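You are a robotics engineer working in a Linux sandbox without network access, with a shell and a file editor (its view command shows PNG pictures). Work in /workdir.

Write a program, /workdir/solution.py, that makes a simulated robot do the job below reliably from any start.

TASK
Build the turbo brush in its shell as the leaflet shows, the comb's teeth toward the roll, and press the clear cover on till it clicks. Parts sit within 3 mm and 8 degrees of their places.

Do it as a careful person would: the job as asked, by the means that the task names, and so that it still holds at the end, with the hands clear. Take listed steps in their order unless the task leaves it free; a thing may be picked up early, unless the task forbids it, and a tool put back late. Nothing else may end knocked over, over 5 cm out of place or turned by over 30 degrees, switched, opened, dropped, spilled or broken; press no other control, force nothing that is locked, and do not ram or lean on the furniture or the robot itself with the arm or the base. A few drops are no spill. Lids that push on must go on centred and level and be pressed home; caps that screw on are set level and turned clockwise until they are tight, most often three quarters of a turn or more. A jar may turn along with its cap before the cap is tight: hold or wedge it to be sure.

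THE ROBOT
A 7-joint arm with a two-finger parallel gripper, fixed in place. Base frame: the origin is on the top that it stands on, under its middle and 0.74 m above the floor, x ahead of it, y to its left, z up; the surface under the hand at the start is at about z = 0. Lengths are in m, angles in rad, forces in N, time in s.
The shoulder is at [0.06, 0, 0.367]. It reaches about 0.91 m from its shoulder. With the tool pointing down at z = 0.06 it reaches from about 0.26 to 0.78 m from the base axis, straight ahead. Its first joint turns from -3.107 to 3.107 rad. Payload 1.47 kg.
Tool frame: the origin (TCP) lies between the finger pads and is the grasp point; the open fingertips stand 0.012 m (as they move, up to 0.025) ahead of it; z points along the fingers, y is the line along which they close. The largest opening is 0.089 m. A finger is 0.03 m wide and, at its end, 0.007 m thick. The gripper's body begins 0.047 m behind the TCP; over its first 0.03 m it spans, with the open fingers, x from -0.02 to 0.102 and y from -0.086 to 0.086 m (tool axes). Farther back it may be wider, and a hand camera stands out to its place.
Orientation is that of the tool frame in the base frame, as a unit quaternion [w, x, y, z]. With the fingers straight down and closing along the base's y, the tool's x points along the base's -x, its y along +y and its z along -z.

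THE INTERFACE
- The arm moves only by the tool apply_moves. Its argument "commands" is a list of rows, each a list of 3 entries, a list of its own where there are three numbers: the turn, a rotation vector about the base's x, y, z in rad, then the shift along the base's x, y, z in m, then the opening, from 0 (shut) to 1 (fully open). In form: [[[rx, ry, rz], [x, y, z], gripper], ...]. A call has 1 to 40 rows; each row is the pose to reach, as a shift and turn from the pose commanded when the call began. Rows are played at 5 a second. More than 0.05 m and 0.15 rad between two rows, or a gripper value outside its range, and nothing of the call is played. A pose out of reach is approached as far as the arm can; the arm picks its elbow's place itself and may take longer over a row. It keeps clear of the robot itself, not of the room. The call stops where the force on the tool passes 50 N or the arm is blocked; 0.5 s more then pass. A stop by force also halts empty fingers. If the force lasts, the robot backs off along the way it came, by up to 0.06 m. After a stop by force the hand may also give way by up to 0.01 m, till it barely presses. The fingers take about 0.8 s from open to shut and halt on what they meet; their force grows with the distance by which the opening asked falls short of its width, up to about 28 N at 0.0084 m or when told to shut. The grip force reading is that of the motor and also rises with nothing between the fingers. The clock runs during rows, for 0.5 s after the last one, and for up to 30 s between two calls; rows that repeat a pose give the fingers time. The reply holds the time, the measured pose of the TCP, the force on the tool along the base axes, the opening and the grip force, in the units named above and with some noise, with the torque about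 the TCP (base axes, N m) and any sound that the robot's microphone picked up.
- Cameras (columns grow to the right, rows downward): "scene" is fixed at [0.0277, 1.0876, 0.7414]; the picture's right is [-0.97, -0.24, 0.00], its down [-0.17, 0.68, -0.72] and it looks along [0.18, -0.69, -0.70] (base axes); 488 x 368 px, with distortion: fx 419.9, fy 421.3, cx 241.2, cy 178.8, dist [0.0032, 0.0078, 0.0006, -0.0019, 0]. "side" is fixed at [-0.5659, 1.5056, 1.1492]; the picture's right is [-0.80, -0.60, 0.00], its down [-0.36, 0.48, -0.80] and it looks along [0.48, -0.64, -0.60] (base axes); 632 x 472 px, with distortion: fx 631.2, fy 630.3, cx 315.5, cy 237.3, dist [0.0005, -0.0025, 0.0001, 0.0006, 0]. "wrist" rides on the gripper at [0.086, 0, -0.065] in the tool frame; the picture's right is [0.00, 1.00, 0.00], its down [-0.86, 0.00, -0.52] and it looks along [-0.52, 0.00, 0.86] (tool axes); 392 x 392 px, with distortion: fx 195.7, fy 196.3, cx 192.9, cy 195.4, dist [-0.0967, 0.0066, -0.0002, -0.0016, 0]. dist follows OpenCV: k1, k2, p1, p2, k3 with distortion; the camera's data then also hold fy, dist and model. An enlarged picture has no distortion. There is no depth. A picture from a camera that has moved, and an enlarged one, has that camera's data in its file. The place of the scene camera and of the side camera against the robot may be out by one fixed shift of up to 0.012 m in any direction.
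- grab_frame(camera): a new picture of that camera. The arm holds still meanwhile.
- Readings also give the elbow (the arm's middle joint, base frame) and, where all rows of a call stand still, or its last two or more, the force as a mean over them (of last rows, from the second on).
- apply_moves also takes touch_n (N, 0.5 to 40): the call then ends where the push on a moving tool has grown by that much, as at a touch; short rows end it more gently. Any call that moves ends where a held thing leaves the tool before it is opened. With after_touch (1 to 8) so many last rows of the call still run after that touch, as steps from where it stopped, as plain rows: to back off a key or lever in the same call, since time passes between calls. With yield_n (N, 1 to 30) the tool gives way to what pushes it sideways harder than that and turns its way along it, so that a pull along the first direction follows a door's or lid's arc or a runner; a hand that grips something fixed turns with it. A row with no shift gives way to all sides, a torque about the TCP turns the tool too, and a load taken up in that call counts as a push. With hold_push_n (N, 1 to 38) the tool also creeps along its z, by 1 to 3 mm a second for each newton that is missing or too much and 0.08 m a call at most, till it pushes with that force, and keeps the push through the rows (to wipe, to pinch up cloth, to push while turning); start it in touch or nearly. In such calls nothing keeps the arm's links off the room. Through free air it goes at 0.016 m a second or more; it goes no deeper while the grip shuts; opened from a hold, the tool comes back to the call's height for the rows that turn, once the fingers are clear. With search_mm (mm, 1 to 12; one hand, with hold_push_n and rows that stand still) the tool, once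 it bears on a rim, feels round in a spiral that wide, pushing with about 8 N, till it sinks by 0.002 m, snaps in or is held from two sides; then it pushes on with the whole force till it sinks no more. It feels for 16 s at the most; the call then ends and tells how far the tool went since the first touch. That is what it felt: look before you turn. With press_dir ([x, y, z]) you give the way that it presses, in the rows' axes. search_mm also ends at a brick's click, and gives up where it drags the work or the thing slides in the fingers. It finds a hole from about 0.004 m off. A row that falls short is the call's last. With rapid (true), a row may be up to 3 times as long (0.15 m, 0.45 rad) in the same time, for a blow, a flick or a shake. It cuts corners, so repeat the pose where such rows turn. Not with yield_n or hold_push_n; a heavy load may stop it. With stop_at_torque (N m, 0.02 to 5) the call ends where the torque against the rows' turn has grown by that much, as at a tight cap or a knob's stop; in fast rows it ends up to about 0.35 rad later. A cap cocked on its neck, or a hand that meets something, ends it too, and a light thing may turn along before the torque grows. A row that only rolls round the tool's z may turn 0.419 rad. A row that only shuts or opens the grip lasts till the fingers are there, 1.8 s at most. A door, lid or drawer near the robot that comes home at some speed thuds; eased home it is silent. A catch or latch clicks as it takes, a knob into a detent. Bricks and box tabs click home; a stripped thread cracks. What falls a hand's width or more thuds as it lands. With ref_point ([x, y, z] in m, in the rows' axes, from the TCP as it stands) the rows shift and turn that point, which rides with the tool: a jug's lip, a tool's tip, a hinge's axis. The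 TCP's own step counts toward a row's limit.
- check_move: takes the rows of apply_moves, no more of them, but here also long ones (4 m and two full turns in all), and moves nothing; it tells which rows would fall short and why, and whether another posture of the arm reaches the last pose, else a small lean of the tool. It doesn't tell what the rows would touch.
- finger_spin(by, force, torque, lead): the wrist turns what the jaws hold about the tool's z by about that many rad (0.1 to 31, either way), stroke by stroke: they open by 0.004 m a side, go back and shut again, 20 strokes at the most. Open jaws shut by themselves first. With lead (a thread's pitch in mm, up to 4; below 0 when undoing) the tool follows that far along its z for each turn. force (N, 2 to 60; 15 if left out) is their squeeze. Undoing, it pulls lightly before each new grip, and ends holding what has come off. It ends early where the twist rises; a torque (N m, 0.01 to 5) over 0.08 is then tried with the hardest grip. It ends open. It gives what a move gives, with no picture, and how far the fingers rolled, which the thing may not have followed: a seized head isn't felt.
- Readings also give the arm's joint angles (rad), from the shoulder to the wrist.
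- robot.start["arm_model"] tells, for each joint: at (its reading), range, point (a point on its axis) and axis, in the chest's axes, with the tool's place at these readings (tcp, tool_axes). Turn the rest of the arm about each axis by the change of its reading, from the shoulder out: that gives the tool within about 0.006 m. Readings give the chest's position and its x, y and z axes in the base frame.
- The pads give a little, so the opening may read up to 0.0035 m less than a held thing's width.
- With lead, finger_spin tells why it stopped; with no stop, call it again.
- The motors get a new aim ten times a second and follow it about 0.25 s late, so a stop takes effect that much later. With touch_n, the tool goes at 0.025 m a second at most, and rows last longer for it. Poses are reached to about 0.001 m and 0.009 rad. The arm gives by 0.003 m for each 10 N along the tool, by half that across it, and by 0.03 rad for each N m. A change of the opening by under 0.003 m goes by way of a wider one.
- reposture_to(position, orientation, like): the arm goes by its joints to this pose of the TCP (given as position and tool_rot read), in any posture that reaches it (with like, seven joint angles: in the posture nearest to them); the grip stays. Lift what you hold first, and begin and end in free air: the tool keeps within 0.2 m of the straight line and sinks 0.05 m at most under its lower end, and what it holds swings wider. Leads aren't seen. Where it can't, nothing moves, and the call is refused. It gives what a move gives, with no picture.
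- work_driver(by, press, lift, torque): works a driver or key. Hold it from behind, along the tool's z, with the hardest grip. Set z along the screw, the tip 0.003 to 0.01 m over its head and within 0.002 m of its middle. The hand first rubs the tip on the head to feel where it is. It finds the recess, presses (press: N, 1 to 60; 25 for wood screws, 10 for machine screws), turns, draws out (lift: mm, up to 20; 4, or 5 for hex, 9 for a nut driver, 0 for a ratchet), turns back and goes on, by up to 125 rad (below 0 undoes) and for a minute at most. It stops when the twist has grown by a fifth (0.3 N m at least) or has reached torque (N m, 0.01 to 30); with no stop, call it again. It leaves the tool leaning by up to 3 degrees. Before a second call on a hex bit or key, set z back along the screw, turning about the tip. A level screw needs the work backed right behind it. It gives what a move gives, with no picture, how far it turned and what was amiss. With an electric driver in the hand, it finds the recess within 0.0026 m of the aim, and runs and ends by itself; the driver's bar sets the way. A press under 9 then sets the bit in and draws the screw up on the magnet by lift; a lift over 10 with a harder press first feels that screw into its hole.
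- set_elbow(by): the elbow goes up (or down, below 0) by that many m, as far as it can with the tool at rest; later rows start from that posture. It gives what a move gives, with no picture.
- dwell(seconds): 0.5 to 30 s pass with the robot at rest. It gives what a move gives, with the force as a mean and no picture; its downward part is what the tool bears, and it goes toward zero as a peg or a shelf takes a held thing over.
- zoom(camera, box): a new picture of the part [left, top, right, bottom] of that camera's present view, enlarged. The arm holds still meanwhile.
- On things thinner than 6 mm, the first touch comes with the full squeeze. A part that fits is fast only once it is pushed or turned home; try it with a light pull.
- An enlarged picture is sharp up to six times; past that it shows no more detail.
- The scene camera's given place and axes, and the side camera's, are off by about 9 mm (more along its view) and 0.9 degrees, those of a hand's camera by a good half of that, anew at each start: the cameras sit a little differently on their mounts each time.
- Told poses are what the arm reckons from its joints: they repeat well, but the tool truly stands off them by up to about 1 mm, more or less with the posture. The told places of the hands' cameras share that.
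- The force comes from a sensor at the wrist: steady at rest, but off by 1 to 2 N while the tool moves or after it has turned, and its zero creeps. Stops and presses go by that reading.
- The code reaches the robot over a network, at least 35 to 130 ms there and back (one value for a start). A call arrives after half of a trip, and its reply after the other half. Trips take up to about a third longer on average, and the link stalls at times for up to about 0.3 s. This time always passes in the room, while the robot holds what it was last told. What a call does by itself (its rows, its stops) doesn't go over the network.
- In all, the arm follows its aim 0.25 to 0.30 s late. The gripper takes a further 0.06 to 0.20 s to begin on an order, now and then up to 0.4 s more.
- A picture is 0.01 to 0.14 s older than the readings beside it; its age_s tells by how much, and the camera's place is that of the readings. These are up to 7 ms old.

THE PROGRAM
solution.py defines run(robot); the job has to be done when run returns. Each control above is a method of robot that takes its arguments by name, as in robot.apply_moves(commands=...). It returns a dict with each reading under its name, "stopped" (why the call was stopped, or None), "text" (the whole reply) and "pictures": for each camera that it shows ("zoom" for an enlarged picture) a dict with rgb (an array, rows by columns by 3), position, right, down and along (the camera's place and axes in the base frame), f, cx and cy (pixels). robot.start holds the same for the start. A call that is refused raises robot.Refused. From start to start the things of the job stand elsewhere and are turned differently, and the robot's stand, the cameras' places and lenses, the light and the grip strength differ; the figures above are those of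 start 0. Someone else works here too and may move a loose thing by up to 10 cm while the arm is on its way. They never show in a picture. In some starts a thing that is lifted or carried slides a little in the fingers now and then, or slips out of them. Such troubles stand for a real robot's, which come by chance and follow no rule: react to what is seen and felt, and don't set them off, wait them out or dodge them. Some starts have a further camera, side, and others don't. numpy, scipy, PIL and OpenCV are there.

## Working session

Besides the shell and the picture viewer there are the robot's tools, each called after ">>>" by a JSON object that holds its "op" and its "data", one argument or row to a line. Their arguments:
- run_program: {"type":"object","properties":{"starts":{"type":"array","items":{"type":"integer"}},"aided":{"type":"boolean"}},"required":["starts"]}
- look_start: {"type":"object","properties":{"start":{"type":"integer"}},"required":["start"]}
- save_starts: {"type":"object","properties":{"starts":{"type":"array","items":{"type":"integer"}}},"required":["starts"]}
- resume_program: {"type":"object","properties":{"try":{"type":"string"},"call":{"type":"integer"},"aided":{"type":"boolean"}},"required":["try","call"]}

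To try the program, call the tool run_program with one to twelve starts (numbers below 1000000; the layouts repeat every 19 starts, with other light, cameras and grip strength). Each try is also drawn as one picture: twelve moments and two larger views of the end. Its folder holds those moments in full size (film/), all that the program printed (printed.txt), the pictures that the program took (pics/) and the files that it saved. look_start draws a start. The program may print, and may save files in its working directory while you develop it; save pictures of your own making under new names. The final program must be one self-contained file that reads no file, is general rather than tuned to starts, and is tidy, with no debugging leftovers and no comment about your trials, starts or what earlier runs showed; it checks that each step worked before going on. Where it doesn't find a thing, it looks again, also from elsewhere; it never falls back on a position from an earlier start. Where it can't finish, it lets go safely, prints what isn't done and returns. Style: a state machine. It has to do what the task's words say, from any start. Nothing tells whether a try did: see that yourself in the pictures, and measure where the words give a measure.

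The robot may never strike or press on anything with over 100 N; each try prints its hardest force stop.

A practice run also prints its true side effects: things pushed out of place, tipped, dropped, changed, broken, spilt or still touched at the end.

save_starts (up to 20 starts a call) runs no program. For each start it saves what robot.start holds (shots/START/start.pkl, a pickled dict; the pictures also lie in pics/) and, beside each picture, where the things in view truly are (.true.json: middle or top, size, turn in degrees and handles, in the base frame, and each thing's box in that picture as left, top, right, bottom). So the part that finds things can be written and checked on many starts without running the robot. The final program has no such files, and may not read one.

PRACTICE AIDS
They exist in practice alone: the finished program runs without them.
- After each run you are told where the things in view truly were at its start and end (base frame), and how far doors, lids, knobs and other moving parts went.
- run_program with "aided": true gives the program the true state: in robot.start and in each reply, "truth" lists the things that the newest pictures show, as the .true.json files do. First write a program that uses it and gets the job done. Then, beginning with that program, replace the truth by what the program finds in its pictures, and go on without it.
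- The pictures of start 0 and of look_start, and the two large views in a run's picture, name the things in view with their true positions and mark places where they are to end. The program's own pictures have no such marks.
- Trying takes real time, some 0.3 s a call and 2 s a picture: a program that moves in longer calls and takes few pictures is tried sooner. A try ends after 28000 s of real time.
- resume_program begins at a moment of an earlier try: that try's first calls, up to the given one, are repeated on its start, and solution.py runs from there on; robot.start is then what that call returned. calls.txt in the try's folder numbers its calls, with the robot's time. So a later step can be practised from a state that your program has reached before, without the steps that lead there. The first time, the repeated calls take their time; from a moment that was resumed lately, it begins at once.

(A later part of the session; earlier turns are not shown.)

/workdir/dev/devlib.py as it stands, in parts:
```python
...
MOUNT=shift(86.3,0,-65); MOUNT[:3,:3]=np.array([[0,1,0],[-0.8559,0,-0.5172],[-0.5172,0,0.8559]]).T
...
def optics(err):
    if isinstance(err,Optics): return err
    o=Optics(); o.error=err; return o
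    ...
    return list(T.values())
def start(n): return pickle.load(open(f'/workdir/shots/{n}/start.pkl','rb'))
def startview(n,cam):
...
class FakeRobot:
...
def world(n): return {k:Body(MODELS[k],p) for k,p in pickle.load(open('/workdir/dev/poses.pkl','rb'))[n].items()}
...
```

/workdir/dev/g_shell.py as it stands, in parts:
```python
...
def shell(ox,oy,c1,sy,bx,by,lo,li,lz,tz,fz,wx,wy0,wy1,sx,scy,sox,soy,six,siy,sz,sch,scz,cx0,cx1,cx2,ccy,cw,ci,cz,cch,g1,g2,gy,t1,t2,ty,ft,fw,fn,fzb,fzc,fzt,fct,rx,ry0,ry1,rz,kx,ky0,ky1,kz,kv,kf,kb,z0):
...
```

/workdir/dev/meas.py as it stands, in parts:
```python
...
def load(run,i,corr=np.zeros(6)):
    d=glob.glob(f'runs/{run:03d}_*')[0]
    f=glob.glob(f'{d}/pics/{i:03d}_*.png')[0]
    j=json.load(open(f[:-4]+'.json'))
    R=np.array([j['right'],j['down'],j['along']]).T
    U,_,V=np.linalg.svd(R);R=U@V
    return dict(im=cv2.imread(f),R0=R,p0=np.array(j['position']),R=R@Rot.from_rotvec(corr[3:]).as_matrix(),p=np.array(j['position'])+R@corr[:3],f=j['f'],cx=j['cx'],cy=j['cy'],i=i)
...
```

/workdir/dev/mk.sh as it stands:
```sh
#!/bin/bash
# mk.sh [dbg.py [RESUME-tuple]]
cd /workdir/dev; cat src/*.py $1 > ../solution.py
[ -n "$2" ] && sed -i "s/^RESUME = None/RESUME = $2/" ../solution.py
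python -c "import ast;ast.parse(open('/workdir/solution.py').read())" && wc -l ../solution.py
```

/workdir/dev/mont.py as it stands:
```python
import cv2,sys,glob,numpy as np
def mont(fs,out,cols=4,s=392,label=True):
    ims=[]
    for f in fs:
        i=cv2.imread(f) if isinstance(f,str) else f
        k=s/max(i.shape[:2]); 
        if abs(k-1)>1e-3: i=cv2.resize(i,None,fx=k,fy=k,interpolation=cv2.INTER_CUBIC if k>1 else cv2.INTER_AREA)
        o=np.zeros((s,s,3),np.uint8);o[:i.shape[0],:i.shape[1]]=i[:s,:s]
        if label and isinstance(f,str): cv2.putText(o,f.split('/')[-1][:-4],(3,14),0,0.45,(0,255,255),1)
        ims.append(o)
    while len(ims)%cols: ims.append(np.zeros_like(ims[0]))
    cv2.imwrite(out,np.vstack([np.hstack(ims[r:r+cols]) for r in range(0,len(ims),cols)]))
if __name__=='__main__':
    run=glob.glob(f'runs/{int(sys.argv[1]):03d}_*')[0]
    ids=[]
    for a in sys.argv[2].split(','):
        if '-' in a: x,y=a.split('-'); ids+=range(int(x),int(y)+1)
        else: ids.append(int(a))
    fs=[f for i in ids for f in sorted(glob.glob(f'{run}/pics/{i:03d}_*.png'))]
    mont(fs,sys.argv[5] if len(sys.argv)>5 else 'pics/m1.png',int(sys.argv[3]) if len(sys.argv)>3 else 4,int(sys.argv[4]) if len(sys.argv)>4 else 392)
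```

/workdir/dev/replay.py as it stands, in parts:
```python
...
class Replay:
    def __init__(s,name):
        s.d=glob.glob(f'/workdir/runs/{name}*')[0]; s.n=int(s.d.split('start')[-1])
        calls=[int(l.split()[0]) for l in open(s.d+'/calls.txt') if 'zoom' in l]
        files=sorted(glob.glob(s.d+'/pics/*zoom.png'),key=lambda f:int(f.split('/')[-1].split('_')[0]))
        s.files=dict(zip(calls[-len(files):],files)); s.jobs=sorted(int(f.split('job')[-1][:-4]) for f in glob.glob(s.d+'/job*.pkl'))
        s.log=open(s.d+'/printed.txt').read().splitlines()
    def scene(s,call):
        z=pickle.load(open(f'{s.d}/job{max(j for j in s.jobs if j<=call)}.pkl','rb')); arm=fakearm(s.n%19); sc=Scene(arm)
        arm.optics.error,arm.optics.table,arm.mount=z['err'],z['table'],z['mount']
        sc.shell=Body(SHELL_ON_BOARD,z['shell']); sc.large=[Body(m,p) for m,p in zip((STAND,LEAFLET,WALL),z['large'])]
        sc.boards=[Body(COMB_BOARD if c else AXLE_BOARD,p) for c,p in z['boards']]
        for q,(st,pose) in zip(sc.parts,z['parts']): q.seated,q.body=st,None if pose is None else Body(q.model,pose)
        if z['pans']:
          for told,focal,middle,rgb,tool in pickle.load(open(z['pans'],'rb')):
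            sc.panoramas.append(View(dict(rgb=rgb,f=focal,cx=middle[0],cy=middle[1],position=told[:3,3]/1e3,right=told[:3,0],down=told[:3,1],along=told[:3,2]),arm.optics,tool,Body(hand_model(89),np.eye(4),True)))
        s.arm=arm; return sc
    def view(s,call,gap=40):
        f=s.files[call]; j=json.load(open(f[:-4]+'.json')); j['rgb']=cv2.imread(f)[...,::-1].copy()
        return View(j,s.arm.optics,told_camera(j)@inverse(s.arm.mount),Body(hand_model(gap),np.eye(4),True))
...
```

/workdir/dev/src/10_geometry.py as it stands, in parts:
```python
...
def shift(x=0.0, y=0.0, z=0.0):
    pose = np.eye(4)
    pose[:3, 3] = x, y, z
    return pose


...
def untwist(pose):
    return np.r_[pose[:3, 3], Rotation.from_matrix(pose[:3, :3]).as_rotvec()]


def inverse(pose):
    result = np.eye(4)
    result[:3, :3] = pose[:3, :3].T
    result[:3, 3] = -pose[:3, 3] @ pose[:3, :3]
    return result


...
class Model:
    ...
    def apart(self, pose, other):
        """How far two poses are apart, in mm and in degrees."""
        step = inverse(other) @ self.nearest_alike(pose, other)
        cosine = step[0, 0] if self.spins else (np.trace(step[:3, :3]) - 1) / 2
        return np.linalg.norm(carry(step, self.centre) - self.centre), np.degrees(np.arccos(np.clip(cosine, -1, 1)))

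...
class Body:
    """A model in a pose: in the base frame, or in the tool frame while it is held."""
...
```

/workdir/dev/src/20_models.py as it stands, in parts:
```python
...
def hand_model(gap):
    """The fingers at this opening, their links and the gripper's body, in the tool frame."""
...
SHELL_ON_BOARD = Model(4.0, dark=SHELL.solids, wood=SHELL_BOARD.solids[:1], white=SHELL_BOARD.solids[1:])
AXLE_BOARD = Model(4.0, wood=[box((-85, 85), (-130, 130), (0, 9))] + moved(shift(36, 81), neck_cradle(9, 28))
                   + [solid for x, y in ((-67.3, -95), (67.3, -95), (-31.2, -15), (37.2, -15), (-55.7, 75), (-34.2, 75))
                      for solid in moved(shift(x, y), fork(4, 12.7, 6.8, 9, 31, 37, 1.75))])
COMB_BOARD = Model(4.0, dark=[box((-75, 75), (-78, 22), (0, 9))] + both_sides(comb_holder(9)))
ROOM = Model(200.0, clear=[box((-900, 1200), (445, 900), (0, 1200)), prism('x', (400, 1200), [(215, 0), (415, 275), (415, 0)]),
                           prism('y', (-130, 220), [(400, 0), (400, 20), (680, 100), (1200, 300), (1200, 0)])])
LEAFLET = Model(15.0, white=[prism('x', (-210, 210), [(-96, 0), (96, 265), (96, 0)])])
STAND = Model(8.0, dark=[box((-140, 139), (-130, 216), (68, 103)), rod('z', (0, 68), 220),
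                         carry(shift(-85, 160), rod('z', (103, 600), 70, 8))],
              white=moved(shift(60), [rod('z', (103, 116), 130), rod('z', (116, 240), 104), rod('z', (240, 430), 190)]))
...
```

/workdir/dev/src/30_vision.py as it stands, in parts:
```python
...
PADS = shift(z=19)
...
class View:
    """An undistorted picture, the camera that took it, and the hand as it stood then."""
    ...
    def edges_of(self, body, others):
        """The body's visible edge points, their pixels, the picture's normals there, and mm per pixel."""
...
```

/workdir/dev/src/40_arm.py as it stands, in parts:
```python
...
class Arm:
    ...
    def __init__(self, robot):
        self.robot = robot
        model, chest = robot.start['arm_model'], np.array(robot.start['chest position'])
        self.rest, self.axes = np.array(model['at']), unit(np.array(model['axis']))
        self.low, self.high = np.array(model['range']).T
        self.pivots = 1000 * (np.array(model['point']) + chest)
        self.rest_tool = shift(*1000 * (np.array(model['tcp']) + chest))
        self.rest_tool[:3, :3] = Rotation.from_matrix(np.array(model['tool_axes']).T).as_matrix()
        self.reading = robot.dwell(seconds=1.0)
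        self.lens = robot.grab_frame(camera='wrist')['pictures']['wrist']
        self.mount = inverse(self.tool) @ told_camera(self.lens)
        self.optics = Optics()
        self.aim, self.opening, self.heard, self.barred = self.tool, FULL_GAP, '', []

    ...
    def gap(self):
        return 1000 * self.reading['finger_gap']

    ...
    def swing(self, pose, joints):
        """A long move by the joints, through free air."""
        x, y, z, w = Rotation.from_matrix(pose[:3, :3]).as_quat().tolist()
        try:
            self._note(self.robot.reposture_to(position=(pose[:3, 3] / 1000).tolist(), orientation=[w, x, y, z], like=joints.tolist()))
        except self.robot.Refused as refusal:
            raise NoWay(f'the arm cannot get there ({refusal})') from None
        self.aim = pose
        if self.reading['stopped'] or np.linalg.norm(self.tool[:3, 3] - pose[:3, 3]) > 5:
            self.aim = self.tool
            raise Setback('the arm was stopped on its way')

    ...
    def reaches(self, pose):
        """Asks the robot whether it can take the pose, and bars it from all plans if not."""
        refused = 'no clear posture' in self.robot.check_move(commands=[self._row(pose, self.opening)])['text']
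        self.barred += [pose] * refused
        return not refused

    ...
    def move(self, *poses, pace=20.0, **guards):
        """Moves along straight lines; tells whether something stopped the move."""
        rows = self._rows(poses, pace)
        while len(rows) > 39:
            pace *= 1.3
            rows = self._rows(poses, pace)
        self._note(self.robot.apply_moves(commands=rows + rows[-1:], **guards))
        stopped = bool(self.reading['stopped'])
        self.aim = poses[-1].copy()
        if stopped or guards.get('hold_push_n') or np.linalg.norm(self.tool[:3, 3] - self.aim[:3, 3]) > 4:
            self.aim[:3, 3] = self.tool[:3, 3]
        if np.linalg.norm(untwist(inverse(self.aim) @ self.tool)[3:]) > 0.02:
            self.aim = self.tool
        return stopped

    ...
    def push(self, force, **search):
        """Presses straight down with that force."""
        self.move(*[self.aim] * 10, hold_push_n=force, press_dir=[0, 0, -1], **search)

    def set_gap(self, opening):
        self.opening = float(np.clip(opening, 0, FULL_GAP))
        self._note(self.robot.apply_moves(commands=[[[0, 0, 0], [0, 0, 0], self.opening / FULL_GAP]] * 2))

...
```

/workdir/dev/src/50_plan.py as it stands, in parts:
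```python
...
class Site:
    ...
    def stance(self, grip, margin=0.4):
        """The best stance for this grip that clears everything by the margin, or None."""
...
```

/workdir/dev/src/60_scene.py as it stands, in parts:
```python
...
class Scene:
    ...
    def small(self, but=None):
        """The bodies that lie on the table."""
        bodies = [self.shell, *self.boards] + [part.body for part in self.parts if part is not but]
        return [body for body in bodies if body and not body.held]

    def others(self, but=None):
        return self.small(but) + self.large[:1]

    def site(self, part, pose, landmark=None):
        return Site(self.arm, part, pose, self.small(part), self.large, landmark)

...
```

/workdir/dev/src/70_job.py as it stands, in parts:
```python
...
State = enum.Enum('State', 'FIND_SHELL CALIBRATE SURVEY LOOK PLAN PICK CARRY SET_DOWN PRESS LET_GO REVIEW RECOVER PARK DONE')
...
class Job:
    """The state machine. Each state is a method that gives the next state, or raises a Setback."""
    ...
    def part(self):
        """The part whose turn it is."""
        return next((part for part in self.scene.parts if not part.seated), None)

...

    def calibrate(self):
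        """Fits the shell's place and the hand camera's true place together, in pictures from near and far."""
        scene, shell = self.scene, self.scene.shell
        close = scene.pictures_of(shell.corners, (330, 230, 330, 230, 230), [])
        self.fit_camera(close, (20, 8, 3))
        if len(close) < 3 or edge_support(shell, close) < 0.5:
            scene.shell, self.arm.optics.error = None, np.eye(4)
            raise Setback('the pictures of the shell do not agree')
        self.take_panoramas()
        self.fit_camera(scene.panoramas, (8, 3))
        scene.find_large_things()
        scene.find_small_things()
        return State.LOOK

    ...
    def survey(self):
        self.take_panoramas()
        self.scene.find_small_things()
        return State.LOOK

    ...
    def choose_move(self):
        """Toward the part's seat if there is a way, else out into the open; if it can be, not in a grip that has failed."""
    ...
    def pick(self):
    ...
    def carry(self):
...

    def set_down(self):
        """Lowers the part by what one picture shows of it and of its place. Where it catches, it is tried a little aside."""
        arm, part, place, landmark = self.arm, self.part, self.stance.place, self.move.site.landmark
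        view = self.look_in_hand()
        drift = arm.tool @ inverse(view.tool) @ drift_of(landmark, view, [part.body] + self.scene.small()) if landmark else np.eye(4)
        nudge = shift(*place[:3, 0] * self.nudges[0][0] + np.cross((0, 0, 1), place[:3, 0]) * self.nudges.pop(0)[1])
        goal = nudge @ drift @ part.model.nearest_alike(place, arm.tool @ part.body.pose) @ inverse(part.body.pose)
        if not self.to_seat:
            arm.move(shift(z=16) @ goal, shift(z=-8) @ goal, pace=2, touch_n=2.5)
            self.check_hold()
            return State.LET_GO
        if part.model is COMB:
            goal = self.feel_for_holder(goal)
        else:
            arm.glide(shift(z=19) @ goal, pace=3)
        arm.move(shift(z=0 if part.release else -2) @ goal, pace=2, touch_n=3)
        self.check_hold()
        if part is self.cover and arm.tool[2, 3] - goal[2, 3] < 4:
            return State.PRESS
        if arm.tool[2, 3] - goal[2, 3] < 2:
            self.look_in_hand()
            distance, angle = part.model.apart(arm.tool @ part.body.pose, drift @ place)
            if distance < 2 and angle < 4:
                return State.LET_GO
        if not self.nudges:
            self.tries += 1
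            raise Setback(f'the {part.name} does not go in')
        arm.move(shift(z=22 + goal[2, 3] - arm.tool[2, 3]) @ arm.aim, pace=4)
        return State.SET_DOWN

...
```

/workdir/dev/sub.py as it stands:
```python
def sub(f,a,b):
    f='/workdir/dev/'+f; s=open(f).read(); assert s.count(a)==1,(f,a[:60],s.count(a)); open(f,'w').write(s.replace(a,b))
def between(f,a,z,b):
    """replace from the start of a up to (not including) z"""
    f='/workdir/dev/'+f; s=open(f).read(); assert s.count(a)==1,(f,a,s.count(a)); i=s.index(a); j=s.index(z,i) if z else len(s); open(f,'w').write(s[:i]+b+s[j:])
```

```bash
cd /workdir/dev; cat > dbg.py <<'EOF'


# ------------------------------------------------------------------ dev only
import time as _time, pickle as _pickle, traceback as _tb, builtins as _bi, sys as _sys, os as _os
np.set_printoptions(suppress=True, precision=2, linewidth=220)
_J = [None]; _PANS = [None]; _N = [0]; _T0 = _time.time(); _F = [None]
DROPS = {}
def _rel(pose):
    sh = _J[0].scene.shell
    p = pose if sh is None else inverse(sh.pose) @ pose
    return untwist(p) * [1, 1, 1, 57.3, 57.3, 57.3]
def _log(*a):
    for f in _F: _bi.print(f'[{_N[0]} t{_J[0].arm.reading["time"]:.0f} r{_time.time()-_T0:.0f}]', *a, file=f, flush=True)
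def print(*a):
    _log('!!', *a, _S[:] or ''); _S.clear(); _bi.print(f'[{_N[0]}]', str(a[0])[:90])
class _Robot:
    def __init__(s, r): s._r = r; s.start = r.start; s.Refused = r.Refused; s.truth = None
    def __getattr__(s, name):
        f = getattr(s._r, name)
        def g(**k):
            _N[0] += 1
            try: r = f(**k)
            except s.Refused as e:
                _log('    refused', name, str(e)[:200]); raise
            if 'truth' in r: s.truth = r['truth']
            if name in ('apply_moves', 'reposture_to') and _J[0] and (VERBOSE or r['stopped'] or 'heard' in r['text']):
                sh = _J[0].scene.shell; P = np.eye(4) if sh is None else inverse(sh.pose)
                _log('   ', name[:5], {a: b for a, b in k.items() if a not in ('commands', 'position', 'orientation', 'like', 'press_dir')}, carry(P, 1e3 * np.array(r['position'])), 'F', P[:3, :3] @ r['force'], 'T', P[:3, :3] @ r['wrist_torque'], round(r['finger_gap'] * 1e3, 1), (r['stopped'] or '')[:70], [l for l in r['text'].splitlines() if l.startswith('heard')] or '')
            return r
        return g
VERBOSE = False
def _wrap_state(name):
    f = getattr(Job, name)
    def g(self):
        global VERBOSE
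        VERBOSE = name in _VERB
        if name in ('look', 'survey', 'plan'): _pickle.dump(_snapshot(self), open(f'job{_N[0]}.pkl', 'wb'))
        p = self.part; t0 = _time.process_time()
        if name == 'set_down' and DROPS.get(p.name) is not None:
            off = DROPS.pop(p.name); _log('practice drop', off); sh = self.scene.shell.pose
            self.arm.move(shift(z=40) @ self.arm.aim, shift(*sh[:3, :3] @ off) @ shift(z=40) @ self.arm.aim)
            self.arm.set_gap(self.arm.gap + 25); self.arm.set_gap(0)
        try: r = f(self)
        except Setback:
            _S.append(f'gap {self.arm.gap:.1f}'); raise
        extra = ''
        if name == 'calibrate': extra = f'shell {untwist(self.scene.shell.pose)*[1,1,1,57.3,57.3,57.3]} err {untwist(self.arm.optics.error)*[1,1,1,1e3,1e3,1e3]} '
        if name in ('survey', 'calibrate'): extra += ' '.join(f'{q.name[-5:]} {_rel(q.body.pose)[:3].round() if q.body else None}' for q in self.scene.parts if not q.seated) + f' boards {[_rel(b.pose)[:2].round() for b in self.scene.boards]}'
        if name == 'look' and p.body: extra = f'{_rel(p.body.pose)} off seat {np.round(p.model.apart(p.body.pose, self.scene.seat(p)), 1)}'
        if name == 'review': extra = ' '.join(str(np.round(q.model.apart(q.body.pose, self.scene.seat(q)), 1)) + '-+'[q.seated] for q in self.scene.parts[:-1] if q.body)
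        if name == 'pick': extra = f'gap {self.arm.gap:.1f}'
        if name == 'plan' and self.move and r is State.PICK:
            m = self.move; extra = f'cost {m.cost:.1f} w {m.grip.width:.1f}{" rough" * m.grip.rough} seat {self.to_seat} grip {untwist(m.grip.pose)[:3]} lean {np.degrees(np.arccos(-m.pick.tool[2,2])):.0f} {np.degrees(np.arccos(-m.site.stance(m.grip.shut).tool[2,2])):.0f} to {_rel(m.site.pose)[:3].round()}'
        _log(name.upper(), p.name[-12:] if p else '', extra, _S[:] or '', '->', r.name, f'cpu {_time.process_time()-t0:.0f}'); _S.clear()
        return r
    setattr(Job, name, g)
_VERB = ('set_down', 'press'); _S = []
def _snapshot(j):
    return dict(pans=_PANS[0], mount=j.arm.mount, err=j.arm.optics.error, table=j.arm.optics.table, shell=j.scene.shell.pose, large=[b.pose for b in j.scene.large], boards=[(b.model is COMB_BOARD, b.pose) for b in j.scene.boards], parts=[(p.seated, p.body and p.body.pose) for p in j.scene.parts], shunned=list(j.shunned))
for _s in State:
    if _s is not State.DONE: _wrap_state(_s.name.lower())
_K = [0]
def _overlay(tag, view, bodies, others=()):
    k = 2 if view.size[0] < 600 else 1
    im = cv2.resize((255 * (view.image[..., ::-1] / 255) ** 0.7).astype(np.uint8), None, fx=k, fy=k, interpolation=cv2.INTER_CUBIC)
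    for n, b in enumerate(bodies):
        for u, v in (view.edges_of(b, [o for o in [*bodies, *others] if o is not b])[1] + 0.5) * k - 0.5:
            cv2.circle(im, (int(u * 16), int(v * 16)), 14, [(0, 0, 255), (0, 255, 0), (255, 0, 255), (0, 255, 255), (255, 255, 0)][n % 5], -1, cv2.LINE_AA, 4)
    _K[0] += 1; cv2.imwrite(f'o{_N[0]:03d}_{_K[0]}_{tag}.jpg', im)
_like = likeness; _depth = [0]
def _top(f, tag):
    def g(*a, **k):
        _depth[0] += 1
        try: r = f(*a, **k)
        finally: _depth[0] -= 1
        if not _depth[0]:
            body, sc, views = (r[0], r[1], a[2]) if tag == 'search' else (r, _like(r, a[2], a[3]), a[2]) if tag == 'locate' else (a[0], r, a[1])
            if tag == 'like' and _sys._getframe(1).f_code.co_name == 'look': return r
            _S.append(f'{tag[:3]} {sc:.2f}')
            if body and views and views[0].size[0] < 600:
                for v in views: _overlay(tag, v, [body])
        return r
    return g
likeness, search, locate = _top(likeness, 'like'), _top(search, 'search'), _top(locate, 'locate')
_lih = Job.look_in_hand
def _lih2(self):
    before = self.part.body.pose; _last = []
    po = self.arm.picture_of
    self.arm.picture_of = lambda *a: (_last.append(po(*a)), _last[-1])[1]
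    try: return _lih(self)
    finally:
        del self.arm.picture_of
        b = self.part.body
        _S.append(f'hand {_es(b, _last, self.scene.others()):.2f} {(untwist(inverse(PADS) @ b.pose @ inverse(before) @ PADS) * [1,1,1,57.3,57.3,57.3]).round(1)}')
        _overlay('hand', _last[0], [b], self.scene.others())
_es = edge_support
def _es2(body, views, others=()):
    r = _es(body, views, others)
    if _sys._getframe(1).f_code.co_name == 'pick': _S.append(f'edge {r:.2f}'); _overlay('pick', views[0], [body], others)
    return r
edge_support = _es2
Job.look_in_hand = _lih2
_dof = drift_of
def drift_of(landmark, view, others):
    r = _dof(landmark, view, others)
    _S.append(f'drift {carry(r, landmark.middle) - landmark.middle} {_es(Body(landmark.model, r @ landmark.pose), [view], [o for o in others if o is not landmark]):.2f}')
    return r
_fst = Scene.find_small_things
def _fst2(self):
    _fst(self)
    _PANS[0] = f'/workdir/dev/pans/{_os.getpid()}_{int(_time.time()*1000)}.pkl'
    _pickle.dump([(v.told, v.focal, v.middle, v.image.astype(np.uint8), v.tool) for v in self.panoramas], open(_PANS[0], 'wb'))
    for v in self.panoramas: _overlay('survey', v, self.small() + self.large[1:2])
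Scene.find_small_things = _fst2
RESUME = None
def run(robot):
    r = _Robot(robot)
    _F[:] = [open('log.txt', 'w')]
    if RESUME:
        import glob
        d = glob.glob(f'/workdir/runs/{RESUME[0]}*')[0]
        r.start = _pickle.load(open(d + '/start.pkl', 'rb'))
    else:
        _pickle.dump({k: robot.start[k] for k in ('arm_model', 'chest position')}, open('start.pkl', 'wb'))
    j = Job(r); _J[0] = j
    if RESUME:
        z = _pickle.load(open(f'{d}/job{RESUME[1]}.pkl', 'rb')); sc = j.scene; _N[0] += RESUME[1]
        _pickle.dump(r.start, open('start.pkl', 'wb'))
        j.arm.optics.error, j.arm.optics.table, j.arm.mount = z['err'], z['table'], z['mount']; j.arm.opening = j.arm.gap
        sc.shell = Body(SHELL_ON_BOARD, z['shell']); sc.large = [Body(m, p) for m, p in zip((STAND, LEAFLET, ROOM), z['large'])]
        sc.boards = [Body(COMB_BOARD if c else AXLE_BOARD, p) for c, p in z['boards']]
        for q, (st, pose) in zip(sc.parts, z['parts']): q.seated, q.body = st, None if pose is None else Body(q.model, pose)
        for told, focal, middle, rgb, tool in _pickle.load(open(z['pans'], 'rb')):
            v = View(dict(rgb=rgb, f=focal, cx=middle[0], cy=middle[1], position=told[:3, 3] / 1e3, right=told[:3, 0], down=told[:3, 1], along=told[:3, 2]), j.arm.optics, tool, Body(hand_model(89), np.eye(4), True))
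            sc.panoramas.append(v)
        _PANS[0] = z['pans']
        j.find_shell = lambda: State[RESUME[2]] if len(RESUME) > 2 else State.LOOK
    try: j.run()
    except Exception:
        _log(_tb.format_exc()); raise
EOF
sed -i 's/WALL/ROOM/' replay.py
sed -i "s#s.log=open(s.d+'/printed.txt')#s.log=open((glob.glob(s.d+'/log.txt')+[s.d+'/printed.txt'])[0])#" replay.py
cat > lg.sh <<'EOF'
#!/bin/bash
# lg.sh run from to
d=$(ls -d /workdir/runs/$1* | head -1); f=$d/log.txt; [ -f $f ] || f=$d/printed.txt
sed -E "s/('lik [0-9.]+', ){4,}/.. /g; s/stopped in row ([0-9]+): the force on the tool changed.*/TOUCH \1/; s/ +/ /g; s/'//g; s/ cpu [0-2]$//" $f | awk -v a=${2:-0} -v b=${3:-99999} '{if (match($0,/^\[[0-9]+/)) n=substr($0,2,RLENGTH-1)+0; if (n>=a && n<=b) print}' | cut -c1-${W:-230}
EOF
cat > t_plan.py <<'EOF'
from devlib import *
KEY={'first bearing block':'block1','second bearing block':'block2','comb':'comb','brush roll':'roll','gear':'gear','turbine':'turbine','hose neck':'neck','cover':'cover'}
def desc(site,g):
    s=site.stance(g); return f'lean {np.degrees(np.arccos(-s.tool[2,2])):.0f} c{s.cost:.1f} op{(s.opening-g.width)/2:.1f}'
def mkjob(n):
    W=world(n); j=Job(FakeRobot(n)); j.arm.mount=MOUNT; sc=j.scene; S=W['shell'].pose
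    sc.shell=Body(SHELL_ON_BOARD,S); sc.large=[W['stand'],W['leaflet'],Body(ROOM,S)]; sc.boards=[W['comb board'],W['axle board']]
    for p in sc.parts: p.body=W[KEY[p.name]]
    return j
def plan_out(j,legs=4):
    sc=j.scene; part=j.part; line=''; ok=False
    for leg in range(legs):
        t0=time.time(); m=j.choose_move()
        if not m: line+=f' | NONE {time.time()-t0:.0f}s'; break
        seat=m.site.landmark is sc.shell; s=m.pick
        line+=f' | w{m.grip.width:.0f}{"R"*m.grip.rough} g{m.grip.cost:.1f} [lean {np.degrees(np.arccos(-s.tool[2,2])):.0f} c{s.cost:.1f} op{(s.opening-m.grip.width)/2:.1f}] -> {"seat" if seat else "STOP"+str(carry(inverse(sc.shell.pose),m.site.pose[:3,3]).round())} [{desc(m.site,m.grip.shut)}] {time.time()-t0:.0f}s'
        part.body=Body(part.model,m.site.pose)
        if seat: ok=True; break
    part.body=Body(part.model,sc.seat(part)); part.seated=True
    return ok,line
if __name__=='__main__':
  for n in map(int,sys.argv[1:]):
    j=mkjob(n); out=f'== {n}\n'
    while j.part:
        k=KEY[j.part.name]; r=np.hypot(*(j.part.body.middle[:2]-(60,0))); ok,line=plan_out(j)
        out+=f'  {k:8s} r{r:.0f}'+line+'\n'
    print(out,end='',flush=True)
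EOF
export OMP_NUM_THREADS=1 OPENBLAS_NUM_THREADS=1; ./mk.sh dbg.py; (timeout 550 python t_plan.py 0 1 2 3 4 5 6 7 8 9 > /tmp/a.txt 2>&1 &  timeout 550 python t_plan.py 10 11 12 13 14 15 16 17 18 > /tmp/b.txt 2>&1; wait); cat /tmp/a.txt /tmp/b.txt
```

```text
1828 ../solution.py
== 0
  block1   r354 | w8 g0.0 [lean 0 c0.0 op5.5] -> seat [lean 0 c0.3 op5.5] 0s
  block2   r270 | w6R g5.6 [lean 40 c2.6 op2.0] -> STOP[ -19. -114.    4.] [lean 40 c2.3 op2.0] 7s | w21R g3.9 [lean 0 c0.9 op5.5] -> STOP[ -20. -113.    4.] [lean 0 c1.3 op2.0] 2s | w22R g3.9 [lean 0 c1.0 op5.5] -> STOP[ -20. -113.    4.] [lean 0 c1.0 op5.5] 3s | w22R g3.9 [lean 0 c1.0 op5.5] -> STOP[ -20. -113.    4.] [lean 0 c1.0 op5.5] 3s
  comb     r331 | w3 g0.0 [lean 1 c0.0 op5.5] -> seat [lean 0 c0.0 op5.5] 0s
  roll     r699 | w32 g1.0 [lean 4 c0.0 op5.5] -> seat [lean 40 c1.1 op5.5] 9s
  gear     r791 | w38 g2.7 [lean 32 c0.7 op5.5] -> seat [lean 22 c1.7 op3.5] 18s
  turbine  r719 | w43 g0.0 [lean 4 c0.0 op5.5] -> seat [lean 10 c0.1 op5.5] 0s
  neck     r513 | w35 g0.6 [lean 4 c0.0 op5.5] -> seat [lean 0 c0.2 op5.5] 1s
  cover    r443 | w14 g0.0 [lean 1 c0.0 op5.5] -> seat [lean 0 c0.0 op5.5] 0s
== 1
  block1   r253 | w8 g0.0 [lean 1 c1.3 op2.0] -> seat [lean 0 c0.3 op5.5] 11s
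  block2   r446 | w16 g2.1 [lean 59 c3.2 op5.5] -> STOP[ 50. 130.   0.] [lean 30 c0.6 op5.5] 3s | w8 g0.0 [lean 0 c0.0 op5.5] -> seat [lean 0 c0.3 op5.5] 0s
  comb     r302 | w3 g0.0 [lean 0 c0.1 op5.5] -> seat [lean 0 c0.0 op5.5] 0s
  roll     r689 | w32 g0.0 [lean 9 c0.1 op5.5] -> seat [lean 40 c2.3 op2.0] 12s
  gear     r801 | w38 g2.7 [lean 41 c1.7 op2.0] -> seat [lean 22 c1.7 op3.5] 14s
  turbine  r721 | w43 g0.0 [lean 4 c0.0 op5.5] -> seat [lean 10 c0.1 op5.5] 0s
  neck     r674 | w35 g0.6 [lean 3 c0.0 op5.5] -> seat [lean 0 c0.2 op5.5] 1s
  cover    r452 | w14 g0.0 [lean 1 c0.0 op5.5] -> seat [lean 0 c0.0 op5.5] 0s
== 2
  block1   r750 | w16 g1.4 [lean 16 c0.2 op5.5] -> seat [lean 15 c1.2 op5.5] 6s
  block2   r697 | w8 g0.0 [lean 1 c0.0 op5.5] -> seat [lean 0 c0.3 op5.5] 0s
  comb     r713 | w3 g0.0 [lean 1 c0.0 op5.5] -> seat [lean 0 c0.0 op5.5] 0s
  roll     r247 | w32 g0.0 [lean 15 c0.3 op5.5] -> seat [lean 40 c2.3 op2.0] 29s
  gear     r314 | w8 g0.0 [lean 4 c0.0 op5.5] -> seat [lean 0 c0.3 op5.5] 0s
  turbine  r283 | w43 g0.0 [lean 4 c0.0 op5.5] -> seat [lean 10 c0.1 op5.5] 0s
  neck     r473 | w35 g0.6 [lean 3 c0.0 op5.5] -> seat [lean 0 c0.2 op5.5] 1s
  cover    r785 | w41 g1.0 [lean 21 c0.3 op5.5] -> seat [lean 20 c0.3 op5.5] 0s
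== 3
  block1   r711 | w8 g0.0 [lean 0 c0.0 op5.5] -> seat [lean 0 c0.3 op5.5] 0s
  block2   r585 | w8 g0.0 [lean 1 c0.0 op5.5] -> seat [lean 0 c0.3 op5.5] 0s
  comb     r690 | w3 g0.0 [lean 0 c0.0 op5.5] -> seat [lean 0 c0.0 op5.5] 0s
  roll     r305 | w32 g0.0 [lean 3 c0.0 op5.5] -> seat [lean 40 c2.3 op2.0] 23s
  gear     r416 | w8 g0.0 [lean 1 c0.0 op5.5] -> seat [lean 0 c0.3 op5.5] 0s
  turbine  r363 | w43 g0.0 [lean 1 c0.0 op5.5] -> seat [lean 10 c0.1 op5.5] 0s
  neck     r446 | w35 g0.6 [lean 5 c0.0 op5.5] -> seat [lean 0 c0.2 op5.5] 1s
  cover    r829 | w41 g1.0 [lean 31 c0.6 op5.5] -> seat [lean 30 c0.6 op5.5] 0s
== 4
  block1   r167 | w16 g1.8 [lean 17 c2.6 op5.5] -> seat [lean 15 c1.1 op5.5] 9s
  block2   r253 | w8 g0.0 [lean 1 c0.4 op5.5] -> seat [lean 0 c0.3 op5.5] 1s
  comb     r355 | w3 g0.0 [lean 1 c0.0 op5.5] -> seat [lean 0 c0.0 op5.5] 0s
  roll     r652 | w32 g0.0 [lean 0 c0.0 op5.5] -> seat [lean 40 c2.3 op2.0] 12s
  gear     r750 | w8 g0.0 [lean 18 c0.2 op5.5] -> seat [lean 0 c0.3 op5.5] 0s
  turbine  r675 | w43 g0.0 [lean 5 c0.0 op5.5] -> seat [lean 10 c0.1 op5.5] 0s
  neck     r667 | w35 g0.6 [lean 7 c0.0 op5.5] -> seat [lean 0 c0.2 op5.5] 1s
  cover    r421 | w14 g0.0 [lean 1 c0.0 op5.5] -> seat [lean 0 c0.0 op5.5] 0s
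== 5
  block1   r308 | w8 g0.7 [lean 30 c0.7 op5.5] -> seat [lean 30 c1.7 op5.5] 20s
  block2   r362 | w16 g0.5 [lean 15 c0.1 op5.5] -> seat [lean 15 c0.3 op5.5] 2s
  comb     r345 | w3 g2.1 [lean 30 c0.6 op5.5] -> seat [lean 30 c1.4 op5.5] 10s
  roll     r178 | w32 g1.0 [lean 26 c0.5 op5.5] -> seat [lean 40 c1.1 op5.5] 27s
  gear     r351 | w8 g0.3 [lean 2 c0.0 op5.5] -> seat [lean 20 c1.3 op3.5] 2s
  turbine  r251 | w43 g0.0 [lean 19 c0.2 op5.5] -> seat [lean 14 c0.7 op5.5] 2s
  neck     r444 | w35 g0.6 [lean 16 c0.2 op5.5] -> seat [lean 0 c0.4 op5.5] 2s
  cover    r476 | w14 g0.0 [lean 19 c0.2 op5.5] -> seat [lean 20 c0.4 op5.5] 0s
== 6
  block1   r303 | w8 g0.7 [lean 30 c0.6 op5.5] -> seat [lean 30 c1.7 op5.5] 21s
  block2   r341 | w16 g0.5 [lean 14 c0.1 op5.5] -> seat [lean 15 c0.3 op5.5] 2s
  comb     r320 | w3 g1.3 [lean 20 c0.2 op5.5] -> seat [lean 20 c2.6 op5.5] 12s
  roll     r219 | w32 g0.0 [lean 13 c0.4 op5.5] -> seat [lean 40 c2.3 op2.0] 34s
  gear     r387 | w8 g0.3 [lean 1 c0.0 op5.5] -> seat [lean 20 c1.3 op3.5] 1s
  turbine  r287 | w43 g0.0 [lean 20 c0.3 op5.5] -> seat [lean 22 c0.3 op5.5] 1s
  neck     r394 | w35 g0.6 [lean 10 c0.1 op5.5] -> seat [lean 0 c0.4 op5.5] 1s
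  cover    r512 | w14 g0.0 [lean 18 c0.2 op5.5] -> seat [lean 20 c0.4 op5.5] 0s
== 7
  block1   r451 | w8 g0.0 [lean 1 c0.0 op5.5] -> seat [lean 0 c0.3 op5.5] 0s
  block2   r351 | w8 g0.0 [lean 0 c0.0 op5.5] -> seat [lean 0 c0.3 op5.5] 0s
  comb     r308 | w3 g0.0 [lean 0 c0.1 op5.5] -> seat [lean 0 c0.1 op5.5] 0s
  roll     r662 | w32 g1.0 [lean 4 c0.0 op5.5] -> seat [lean 40 c1.1 op5.5] 10s
  gear     r770 | w8 g0.3 [lean 31 c0.6 op5.5] -> seat [lean 0 c0.0 op5.5] 0s
  turbine  r691 | w43 g0.0 [lean 3 c0.0 op5.5] -> seat [lean 10 c0.1 op5.5] 0s
  neck     r584 | w35 g0.6 [lean 4 c0.0 op5.5] -> seat [lean 0 c0.2 op5.5] 1s
  cover    r417 | w14 g0.0 [lean 1 c0.0 op5.5] -> seat [lean 0 c0.0 op5.5] 0s
== 8
  block1   r269 | w8 g0.0 [lean 1 c0.3 op5.5] -> seat [lean 0 c0.3 op5.5] 1s
  block2   r537 | w8 g0.0 [lean 2 c0.0 op5.5] -> seat [lean 0 c0.3 op5.5] 0s
  comb     r318 | w3 g0.0 [lean 0 c0.0 op5.5] -> seat [lean 0 c0.0 op5.5] 0s
  roll     r700 | w32 g0.0 [lean 10 c0.1 op5.5] -> seat [lean 40 c2.3 op2.0] 12s
  gear     r808 | w38 g1.0 [lean 23 c0.3 op5.5] -> STOP[ -90. -190.   19.] [lean 20 c0.2 op5.5] 16s | w8 g0.0 [lean 0 c0.0 op5.5] -> seat [lean 0 c0.3 op5.5] 0s
  turbine  r729 | w43 g0.0 [lean 4 c0.0 op5.5] -> seat [lean 10 c0.1 op5.5] 0s
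  neck     r587 | w35 g0.6 [lean 5 c0.0 op5.5] -> seat [lean 0 c0.2 op5.5] 1s
  cover    r430 | w14 g0.0 [lean 1 c0.0 op5.5] -> seat [lean 0 c0.0 op5.5] 0s
== 9
  block1   r430 | w8 g0.0 [lean 1 c0.0 op5.5] -> seat [lean 0 c0.3 op5.5] 0s
  block2   r522 | w8 g0.0 [lean 1 c0.0 op5.5] -> seat [lean 0 c0.3 op5.5] 0s
  comb     r697 | w3 g0.0 [lean 0 c0.0 op5.5] -> seat [lean 0 c0.0 op5.5] 0s
  roll     r243 | w32 g0.0 [lean 15 c0.3 op5.5] -> seat [lean 40 c2.3 op2.0] 26s
  gear     r355 | w8 g0.0 [lean 1 c0.0 op5.5] -> seat [lean 0 c0.3 op5.5] 0s
  turbine  r300 | w43 g0.0 [lean 1 c0.0 op5.5] -> seat [lean 10 c0.1 op5.5] 0s
  neck     r469 | w35 g0.6 [lean 6 c0.0 op5.5] -> seat [lean 0 c0.2 op5.5] 1s
  cover    r836 | w14 g0.0 [lean 41 c1.0 op5.5] -> seat [lean 40 c1.0 op5.5] 0s
== 10
  block1   r319 | w8 g0.0 [lean 0 c0.0 op5.5] -> seat [lean 0 c0.3 op5.5] 0s
  block2   r252 | w8 g0.0 [lean 2 c0.4 op5.5] -> seat [lean 0 c0.3 op5.5] 2s
  comb     r247 | w3 g0.0 [lean 0 c0.4 op5.5] -> seat [lean 0 c0.1 op5.5] 0s
  roll     r580 | w32 g0.0 [lean 7 c0.0 op5.5] -> seat [lean 40 c2.3 op2.0] 14s
  gear     r688 | w8 g0.0 [lean 2 c0.0 op5.5] -> seat [lean 0 c0.3 op5.5] 0s
  turbine  r609 | w43 g0.0 [lean 4 c0.0 op5.5] -> seat [lean 10 c0.1 op5.5] 0s
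  neck     r565 | w35 g0.6 [lean 3 c0.0 op5.5] -> seat [lean 0 c0.2 op5.5] 1s
  cover    r350 | w14 g0.0 [lean 0 c0.1 op5.5] -> seat [lean 0 c0.0 op5.5] 0s
== 11
  block1   r806 | w16 g2.1 [lean 31 c0.7 op5.5] -> seat [lean 30 c1.9 op5.5] 5s
  block2   r700 | w8 g0.0 [lean 1 c0.0 op5.5] -> seat [lean 0 c0.3 op5.5] 0s
  comb     r652 | w3 g0.0 [lean 0 c0.0 op5.5] -> seat [lean 0 c0.0 op5.5] 0s
  roll     r272 | w32 g0.0 [lean 14 c0.1 op5.5] -> seat [lean 40 c2.3 op2.0] 27s
  gear     r365 | w8 g0.0 [lean 2 c0.0 op5.5] -> seat [lean 0 c0.3 op5.5] 0s
  turbine  r321 | w43 g0.0 [lean 2 c0.0 op5.5] -> seat [lean 10 c0.1 op5.5] 0s
  neck     r592 | w35 g0.6 [lean 6 c0.1 op5.5] -> seat [lean 0 c0.2 op5.5] 1s
  cover    r773 | w41 g1.2 [lean 11 c0.1 op5.5] -> seat [lean 10 c0.1 op5.5] 0s
== 12
  block1   r153 | w9R g2.0 [lean 40 c1.6 op5.5] -> STOP[ 320. -120.    0.] [lean 40 c1.0 op5.5] 14s | w8 g0.5 [lean 14 c0.1 op5.5] -> seat [lean 15 c1.5 op5.5] 7s
  block2   r474 | w8 g0.0 [lean 0 c0.0 op5.5] -> seat [lean 0 c0.3 op5.5] 0s
  comb     r490 | w3 g0.0 [lean 9 c0.0 op5.5] -> seat [lean 10 c0.3 op5.5] 0s
  roll     r160 | w32 g0.4 [lean 21 c0.6 op5.5] -> seat [lean 41 c2.6 op2.0] 54s
  gear     r335 | w8 g0.3 [lean 3 c0.0 op5.5] -> seat [lean 10 c0.6 op5.5] 1s
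  turbine  r235 | w43 g0.0 [lean 23 c0.3 op5.5] -> seat [lean 14 c0.1 op5.5] 1s
  neck     r419 | w35 g0.6 [lean 8 c0.0 op5.5] -> seat [lean 0 c0.2 op5.5] 1s
  cover    r532 | w14 g0.0 [lean 10 c0.1 op5.5] -> seat [lean 10 c0.1 op5.5] 0s
== 13
  block1   r474 | w8 g0.0 [lean 1 c0.0 op5.5] -> seat [lean 0 c0.3 op5.5] 0s
  block2   r653 | w8 g0.0 [lean 1 c0.0 op5.5] -> seat [lean 0 c0.3 op5.5] 0s
  comb     r655 | w3 g0.0 [lean 1 c0.0 op5.5] -> seat [lean 0 c0.0 op5.5] 0s
  roll     r311 | w32 g0.0 [lean 5 c0.0 op5.5] -> seat [lean 40 c2.3 op2.0] 21s
  gear     r422 | w8 g0.0 [lean 4 c0.0 op5.5] -> seat [lean 0 c0.3 op5.5] 0s
  turbine  r369 | w43 g0.0 [lean 0 c0.0 op5.5] -> seat [lean 10 c0.1 op5.5] 0s
  neck     r528 | w35 g0.6 [lean 4 c0.0 op5.5] -> seat [lean 0 c0.2 op5.5] 1s
  cover    r768 | w41 g1.2 [lean 11 c0.1 op5.5] -> seat [lean 10 c0.1 op5.5] 0s
== 14
  block1   r232 | w8 g0.0 [lean 1 c0.5 op5.5] -> seat [lean 0 c0.3 op5.5] 2s
  block2   r283 | w8 g0.0 [lean 2 c0.2 op5.5] -> seat [lean 0 c0.3 op5.5] 1s
  comb     r217 | w3 g0.0 [lean 10 c0.5 op5.5] -> seat [lean 10 c0.1 op5.5] 0s
  roll     r587 | w32 g0.0 [lean 2 c0.0 op5.5] -> seat [lean 40 c2.3 op2.0] 14s
  gear     r642 | w8 g0.0 [lean 3 c0.0 op5.5] -> seat [lean 0 c0.3 op5.5] 0s
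  turbine  r587 | w43 g0.0 [lean 3 c0.0 op5.5] -> seat [lean 10 c0.1 op5.5] 0s
  neck     r770 | w35 g0.6 [lean 24 c0.4 op5.5] -> seat [lean 0 c0.2 op5.5] 1s
  cover    r341 | w14 g0.0 [lean 1 c0.0 op5.5] -> seat [lean 0 c0.0 op5.5] 0s
== 15
  block1   r438 | w8 g0.5 [lean 15 c0.1 op5.5] -> seat [lean 15 c1.5 op5.5] 12s
  block2   r300 | w8 g0.0 [lean 0 c0.1 op5.5] -> seat [lean 0 c0.3 op5.5] 0s
  comb     r438 | w3 g0.0 [lean 9 c0.0 op5.5] -> seat [lean 10 c0.3 op5.5] 0s
  roll     r140 | w32 g0.4 [lean 25 c0.8 op5.5] -> seat [lean 41 c2.6 op2.0] 49s
  gear     r313 | w8 g0.3 [lean 2 c0.0 op5.5] -> seat [lean 10 c0.6 op5.5] 1s
  turbine  r220 | w43 g0.0 [lean 10 c0.1 op5.5] -> seat [lean 14 c0.1 op5.5] 0s
  neck     r396 | w35 g0.6 [lean 4 c0.0 op5.5] -> seat [lean 0 c0.2 op5.5] 1s
  cover    r517 | w14 g0.0 [lean 11 c0.1 op5.5] -> seat [lean 10 c0.1 op5.5] 0s
== 16
  block1   r348 | w8 g0.0 [lean 1 c0.0 op5.5] -> seat [lean 0 c0.3 op5.5] 0s
  block2   r618 | w8 g0.0 [lean 0 c0.0 op5.5] -> seat [lean 0 c0.3 op5.5] 0s
  comb     r324 | w3 g0.0 [lean 1 c0.0 op5.5] -> seat [lean 0 c0.0 op5.5] 0s
  roll     r717 | w32 g0.0 [lean 1 c0.0 op5.5] -> seat [lean 40 c2.3 op2.0] 11s
  gear     r798 | w38 g1.0 [lean 22 c0.3 op5.5] -> STOP[110. 190.  19.] [lean 22 c0.6 op5.5] 15s | w8 g0.0 [lean 0 c0.0 op5.5] -> seat [lean 0 c0.3 op5.5] 0s
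  turbine  r732 | w43 g0.0 [lean 2 c0.0 op5.5] -> seat [lean 10 c0.1 op5.5] 0s
  neck     r584 | w35 g0.6 [lean 3 c0.0 op5.5] -> seat [lean 0 c0.2 op5.5] 1s
  cover    r417 | w14 g0.0 [lean 0 c0.0 op5.5] -> seat [lean 0 c0.0 op5.5] 0s
== 17
  block1   r340 | w8 g0.7 [lean 30 c0.6 op5.5] -> seat [lean 30 c1.7 op5.5] 23s
  block2   r310 | w16 g0.5 [lean 15 c0.1 op5.5] -> seat [lean 15 c0.3 op5.5] 2s
  comb     r374 | w3 g1.3 [lean 21 c0.4 op5.5] -> seat [lean 20 c2.9 op5.5] 12s
  roll     r182 | w32 g0.0 [lean 16 c0.6 op5.5] -> seat [lean 40 c2.3 op2.0] 28s
  gear     r353 | w8 g0.3 [lean 1 c0.0 op5.5] -> seat [lean 20 c1.3 op3.5] 2s
  turbine  r253 | w43 g0.0 [lean 20 c0.3 op5.5] -> seat [lean 14 c0.7 op5.5] 3s
  neck     r457 | w35 g0.6 [lean 4 c0.0 op5.5] -> seat [lean 0 c0.4 op5.5] 1s
  cover    r456 | w14 g0.0 [lean 19 c0.2 op5.5] -> seat [lean 20 c0.4 op5.5] 0s
== 18
  block1   r619 | w8 g0.0 [lean 2 c0.2 op5.5] -> STOP[ 18. 134.   8.] [lean 0 c0.2 op5.5] 16s | w8 g1.0 [lean 30 c2.0 op2.0] -> STOP[ 30. 130.  -0.] [lean 60 c3.0 op5.5] 11s | w8 g0.0 [lean 0 c0.0 op5.5] -> seat [lean 0 c0.3 op5.5] 0s
  block2   r585 | w8 g0.0 [lean 1 c0.0 op5.5] -> seat [lean 0 c0.3 op5.5] 0s
  comb     r707 | w3 g0.0 [lean 0 c0.0 op5.5] -> seat [lean 0 c0.0 op5.5] 0s
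  roll     r237 | w32 g0.0 [lean 11 c0.5 op5.5] -> seat [lean 40 c2.3 op2.0] 37s
  gear     r288 | w8 g0.0 [lean 4 c0.1 op5.5] -> seat [lean 0 c0.3 op5.5] 0s
  turbine  r264 | w43 g0.0 [lean 12 c0.1 op5.5] -> seat [lean 10 c0.1 op5.5] 0s
  neck     r351 | w35 g0.6 [lean 3 c0.0 op5.5] -> seat [lean 0 c0.2 op5.5] 1s
  cover    r734 | w14 g0.0 [lean 11 c0.1 op5.5] -> seat [lean 10 c0.1 op5.5] 0s
```

```bash
cd /workdir/dev; python - <<'EOF'
from sub import *
sub('t_plan.py',"    for p in sc.parts: p.body=W[KEY[p.name]]\n","    for p in sc.parts: p.body=W[KEY[p.name]]\n    sc.panoramas=survey(n)[0]\n")
EOF
cat > x2.py <<'EOF'
from t_plan import *
for n in map(int,sys.argv[1:]):
    j=mkjob(n); print('==',n, len(j.scene.panoramas))
    for k in range(2):
        p=j.part; print(untwist(inverse(j.scene.shell.pose)@p.body.pose)[:3], p.body.pose[:3,:3].round(2).tolist(), p.body.middle)
        print(plan_out(j)[1],flush=True)
EOF
export OMP_NUM_THREADS=1 OPENBLAS_NUM_THREADS=1; (python x2.py 0 1 > /tmp/a.txt 2>&1 & python x2.py 12 18 > /tmp/b.txt 2>&1; wait); cat /tmp/a.txt /tmp/b.txt
```

```text
== 0 4
[ 146.35 -138.42   -0.22] [[-0.56, -0.83, -0.0], [0.83, -0.56, 0.01], [-0.01, 0.0, 1.0]] [119.19 348.62  12.28]
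 | w8 g0.0 [lean 0 c0.0 op5.5] -> seat [lean 0 c0.3 op5.5] 1s
[315.37  15.96   4.36] [[-0.0, 1.0, -0.09], [-0.0, -0.09, -1.0], [-1.0, -0.0, 0.0]] [272.54 167.18   4.26]
 | w16 g1.1 [lean 0 c1.0 op5.5] -> STOP[  89. -201.    4.] [lean 0 c0.7 op5.5] 8s | w16 g2.1 [lean 60 c3.5 op5.5] -> STOP[  80. -210.    0.] [lean 30 c0.6 op5.5] 3s | w8 g0.0 [lean 0 c0.0 op5.5] -> seat [lean 0 c0.3 op5.5] 0s
== 1 4
[348.88  15.15   8.99] [[-0.85, 0.52, 0.02], [-0.52, -0.86, 0.01], [0.02, 0.0, 1.0]] [296.53 -89.99  21.66]
 | w8 g0.0 [lean 1 c1.3 op2.0] -> seat [lean 0 c0.3 op5.5] 11s
[106.72  80.25   3.88] [[-0.0, 0.76, -0.65], [-0.02, -0.65, -0.76], [-1.0, 0.01, 0.02]] [505.42  25.53   4.09]
 | w16 g2.1 [lean 59 c3.2 op5.5] -> STOP[ -80. -210.    0.] [lean 30 c0.6 op5.5] 2s | w8 g0.0 [lean 0 c0.0 op5.5] -> seat [lean 0 c0.3 op5.5] 0s
== 12 3
[ -68.58 -128.23   -0.01] [[0.99, -0.13, 0.03], [0.13, 0.99, -0.01], [-0.03, 0.01, 1.0]] [ 130.98 -135.67   12.6 ]
 | w9R g2.0 [lean 40 c1.6 op5.5] -> STOP[ 310. -210.    0.] [lean 39 c0.9 op5.5] 12s | w8 g0.5 [lean 14 c0.1 op5.5] -> seat [lean 15 c1.5 op5.5] 9s
[212.22  28.07  -0.85] [[-0.06, -1.0, -0.01], [1.0, -0.06, 0.0], [-0.0, -0.01, 1.0]] [ 287.17 -416.16   11.45]
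 | w8 g0.0 [lean 0 c0.0 op5.5] -> seat [lean 0 c0.3 op5.5] 0s
== 18 4
[182.21 -42.09   8.33] [[-0.38, -0.0, -0.92], [-0.92, -0.04, 0.38], [-0.04, 1.0, 0.01]] [675.13  71.02   8.62]
 | w8 g0.0 [lean 2 c0.2 op5.5] -> STOP[  73. -190.    8.] [lean 0 c0.0 op5.5] 10s | w8 g1.0 [lean 30 c1.8 op2.0] -> STOP[  80. -200.    0.] [lean 60 c3.3 op5.5] 9s | w8 g0.0 [lean 0 c0.0 op5.5] -> seat [lean 0 c0.3 op5.5] 0s
[136.42 -36.26   0.13] [[0.86, -0.52, -0.01], [0.52, 0.86, -0.02], [0.01, 0.01, 1.0]] [640.8   71.77  12.71]
 | w8 g0.0 [lean 1 c0.0 op5.5] -> seat [lean 0 c0.3 op5.5] 0s
```

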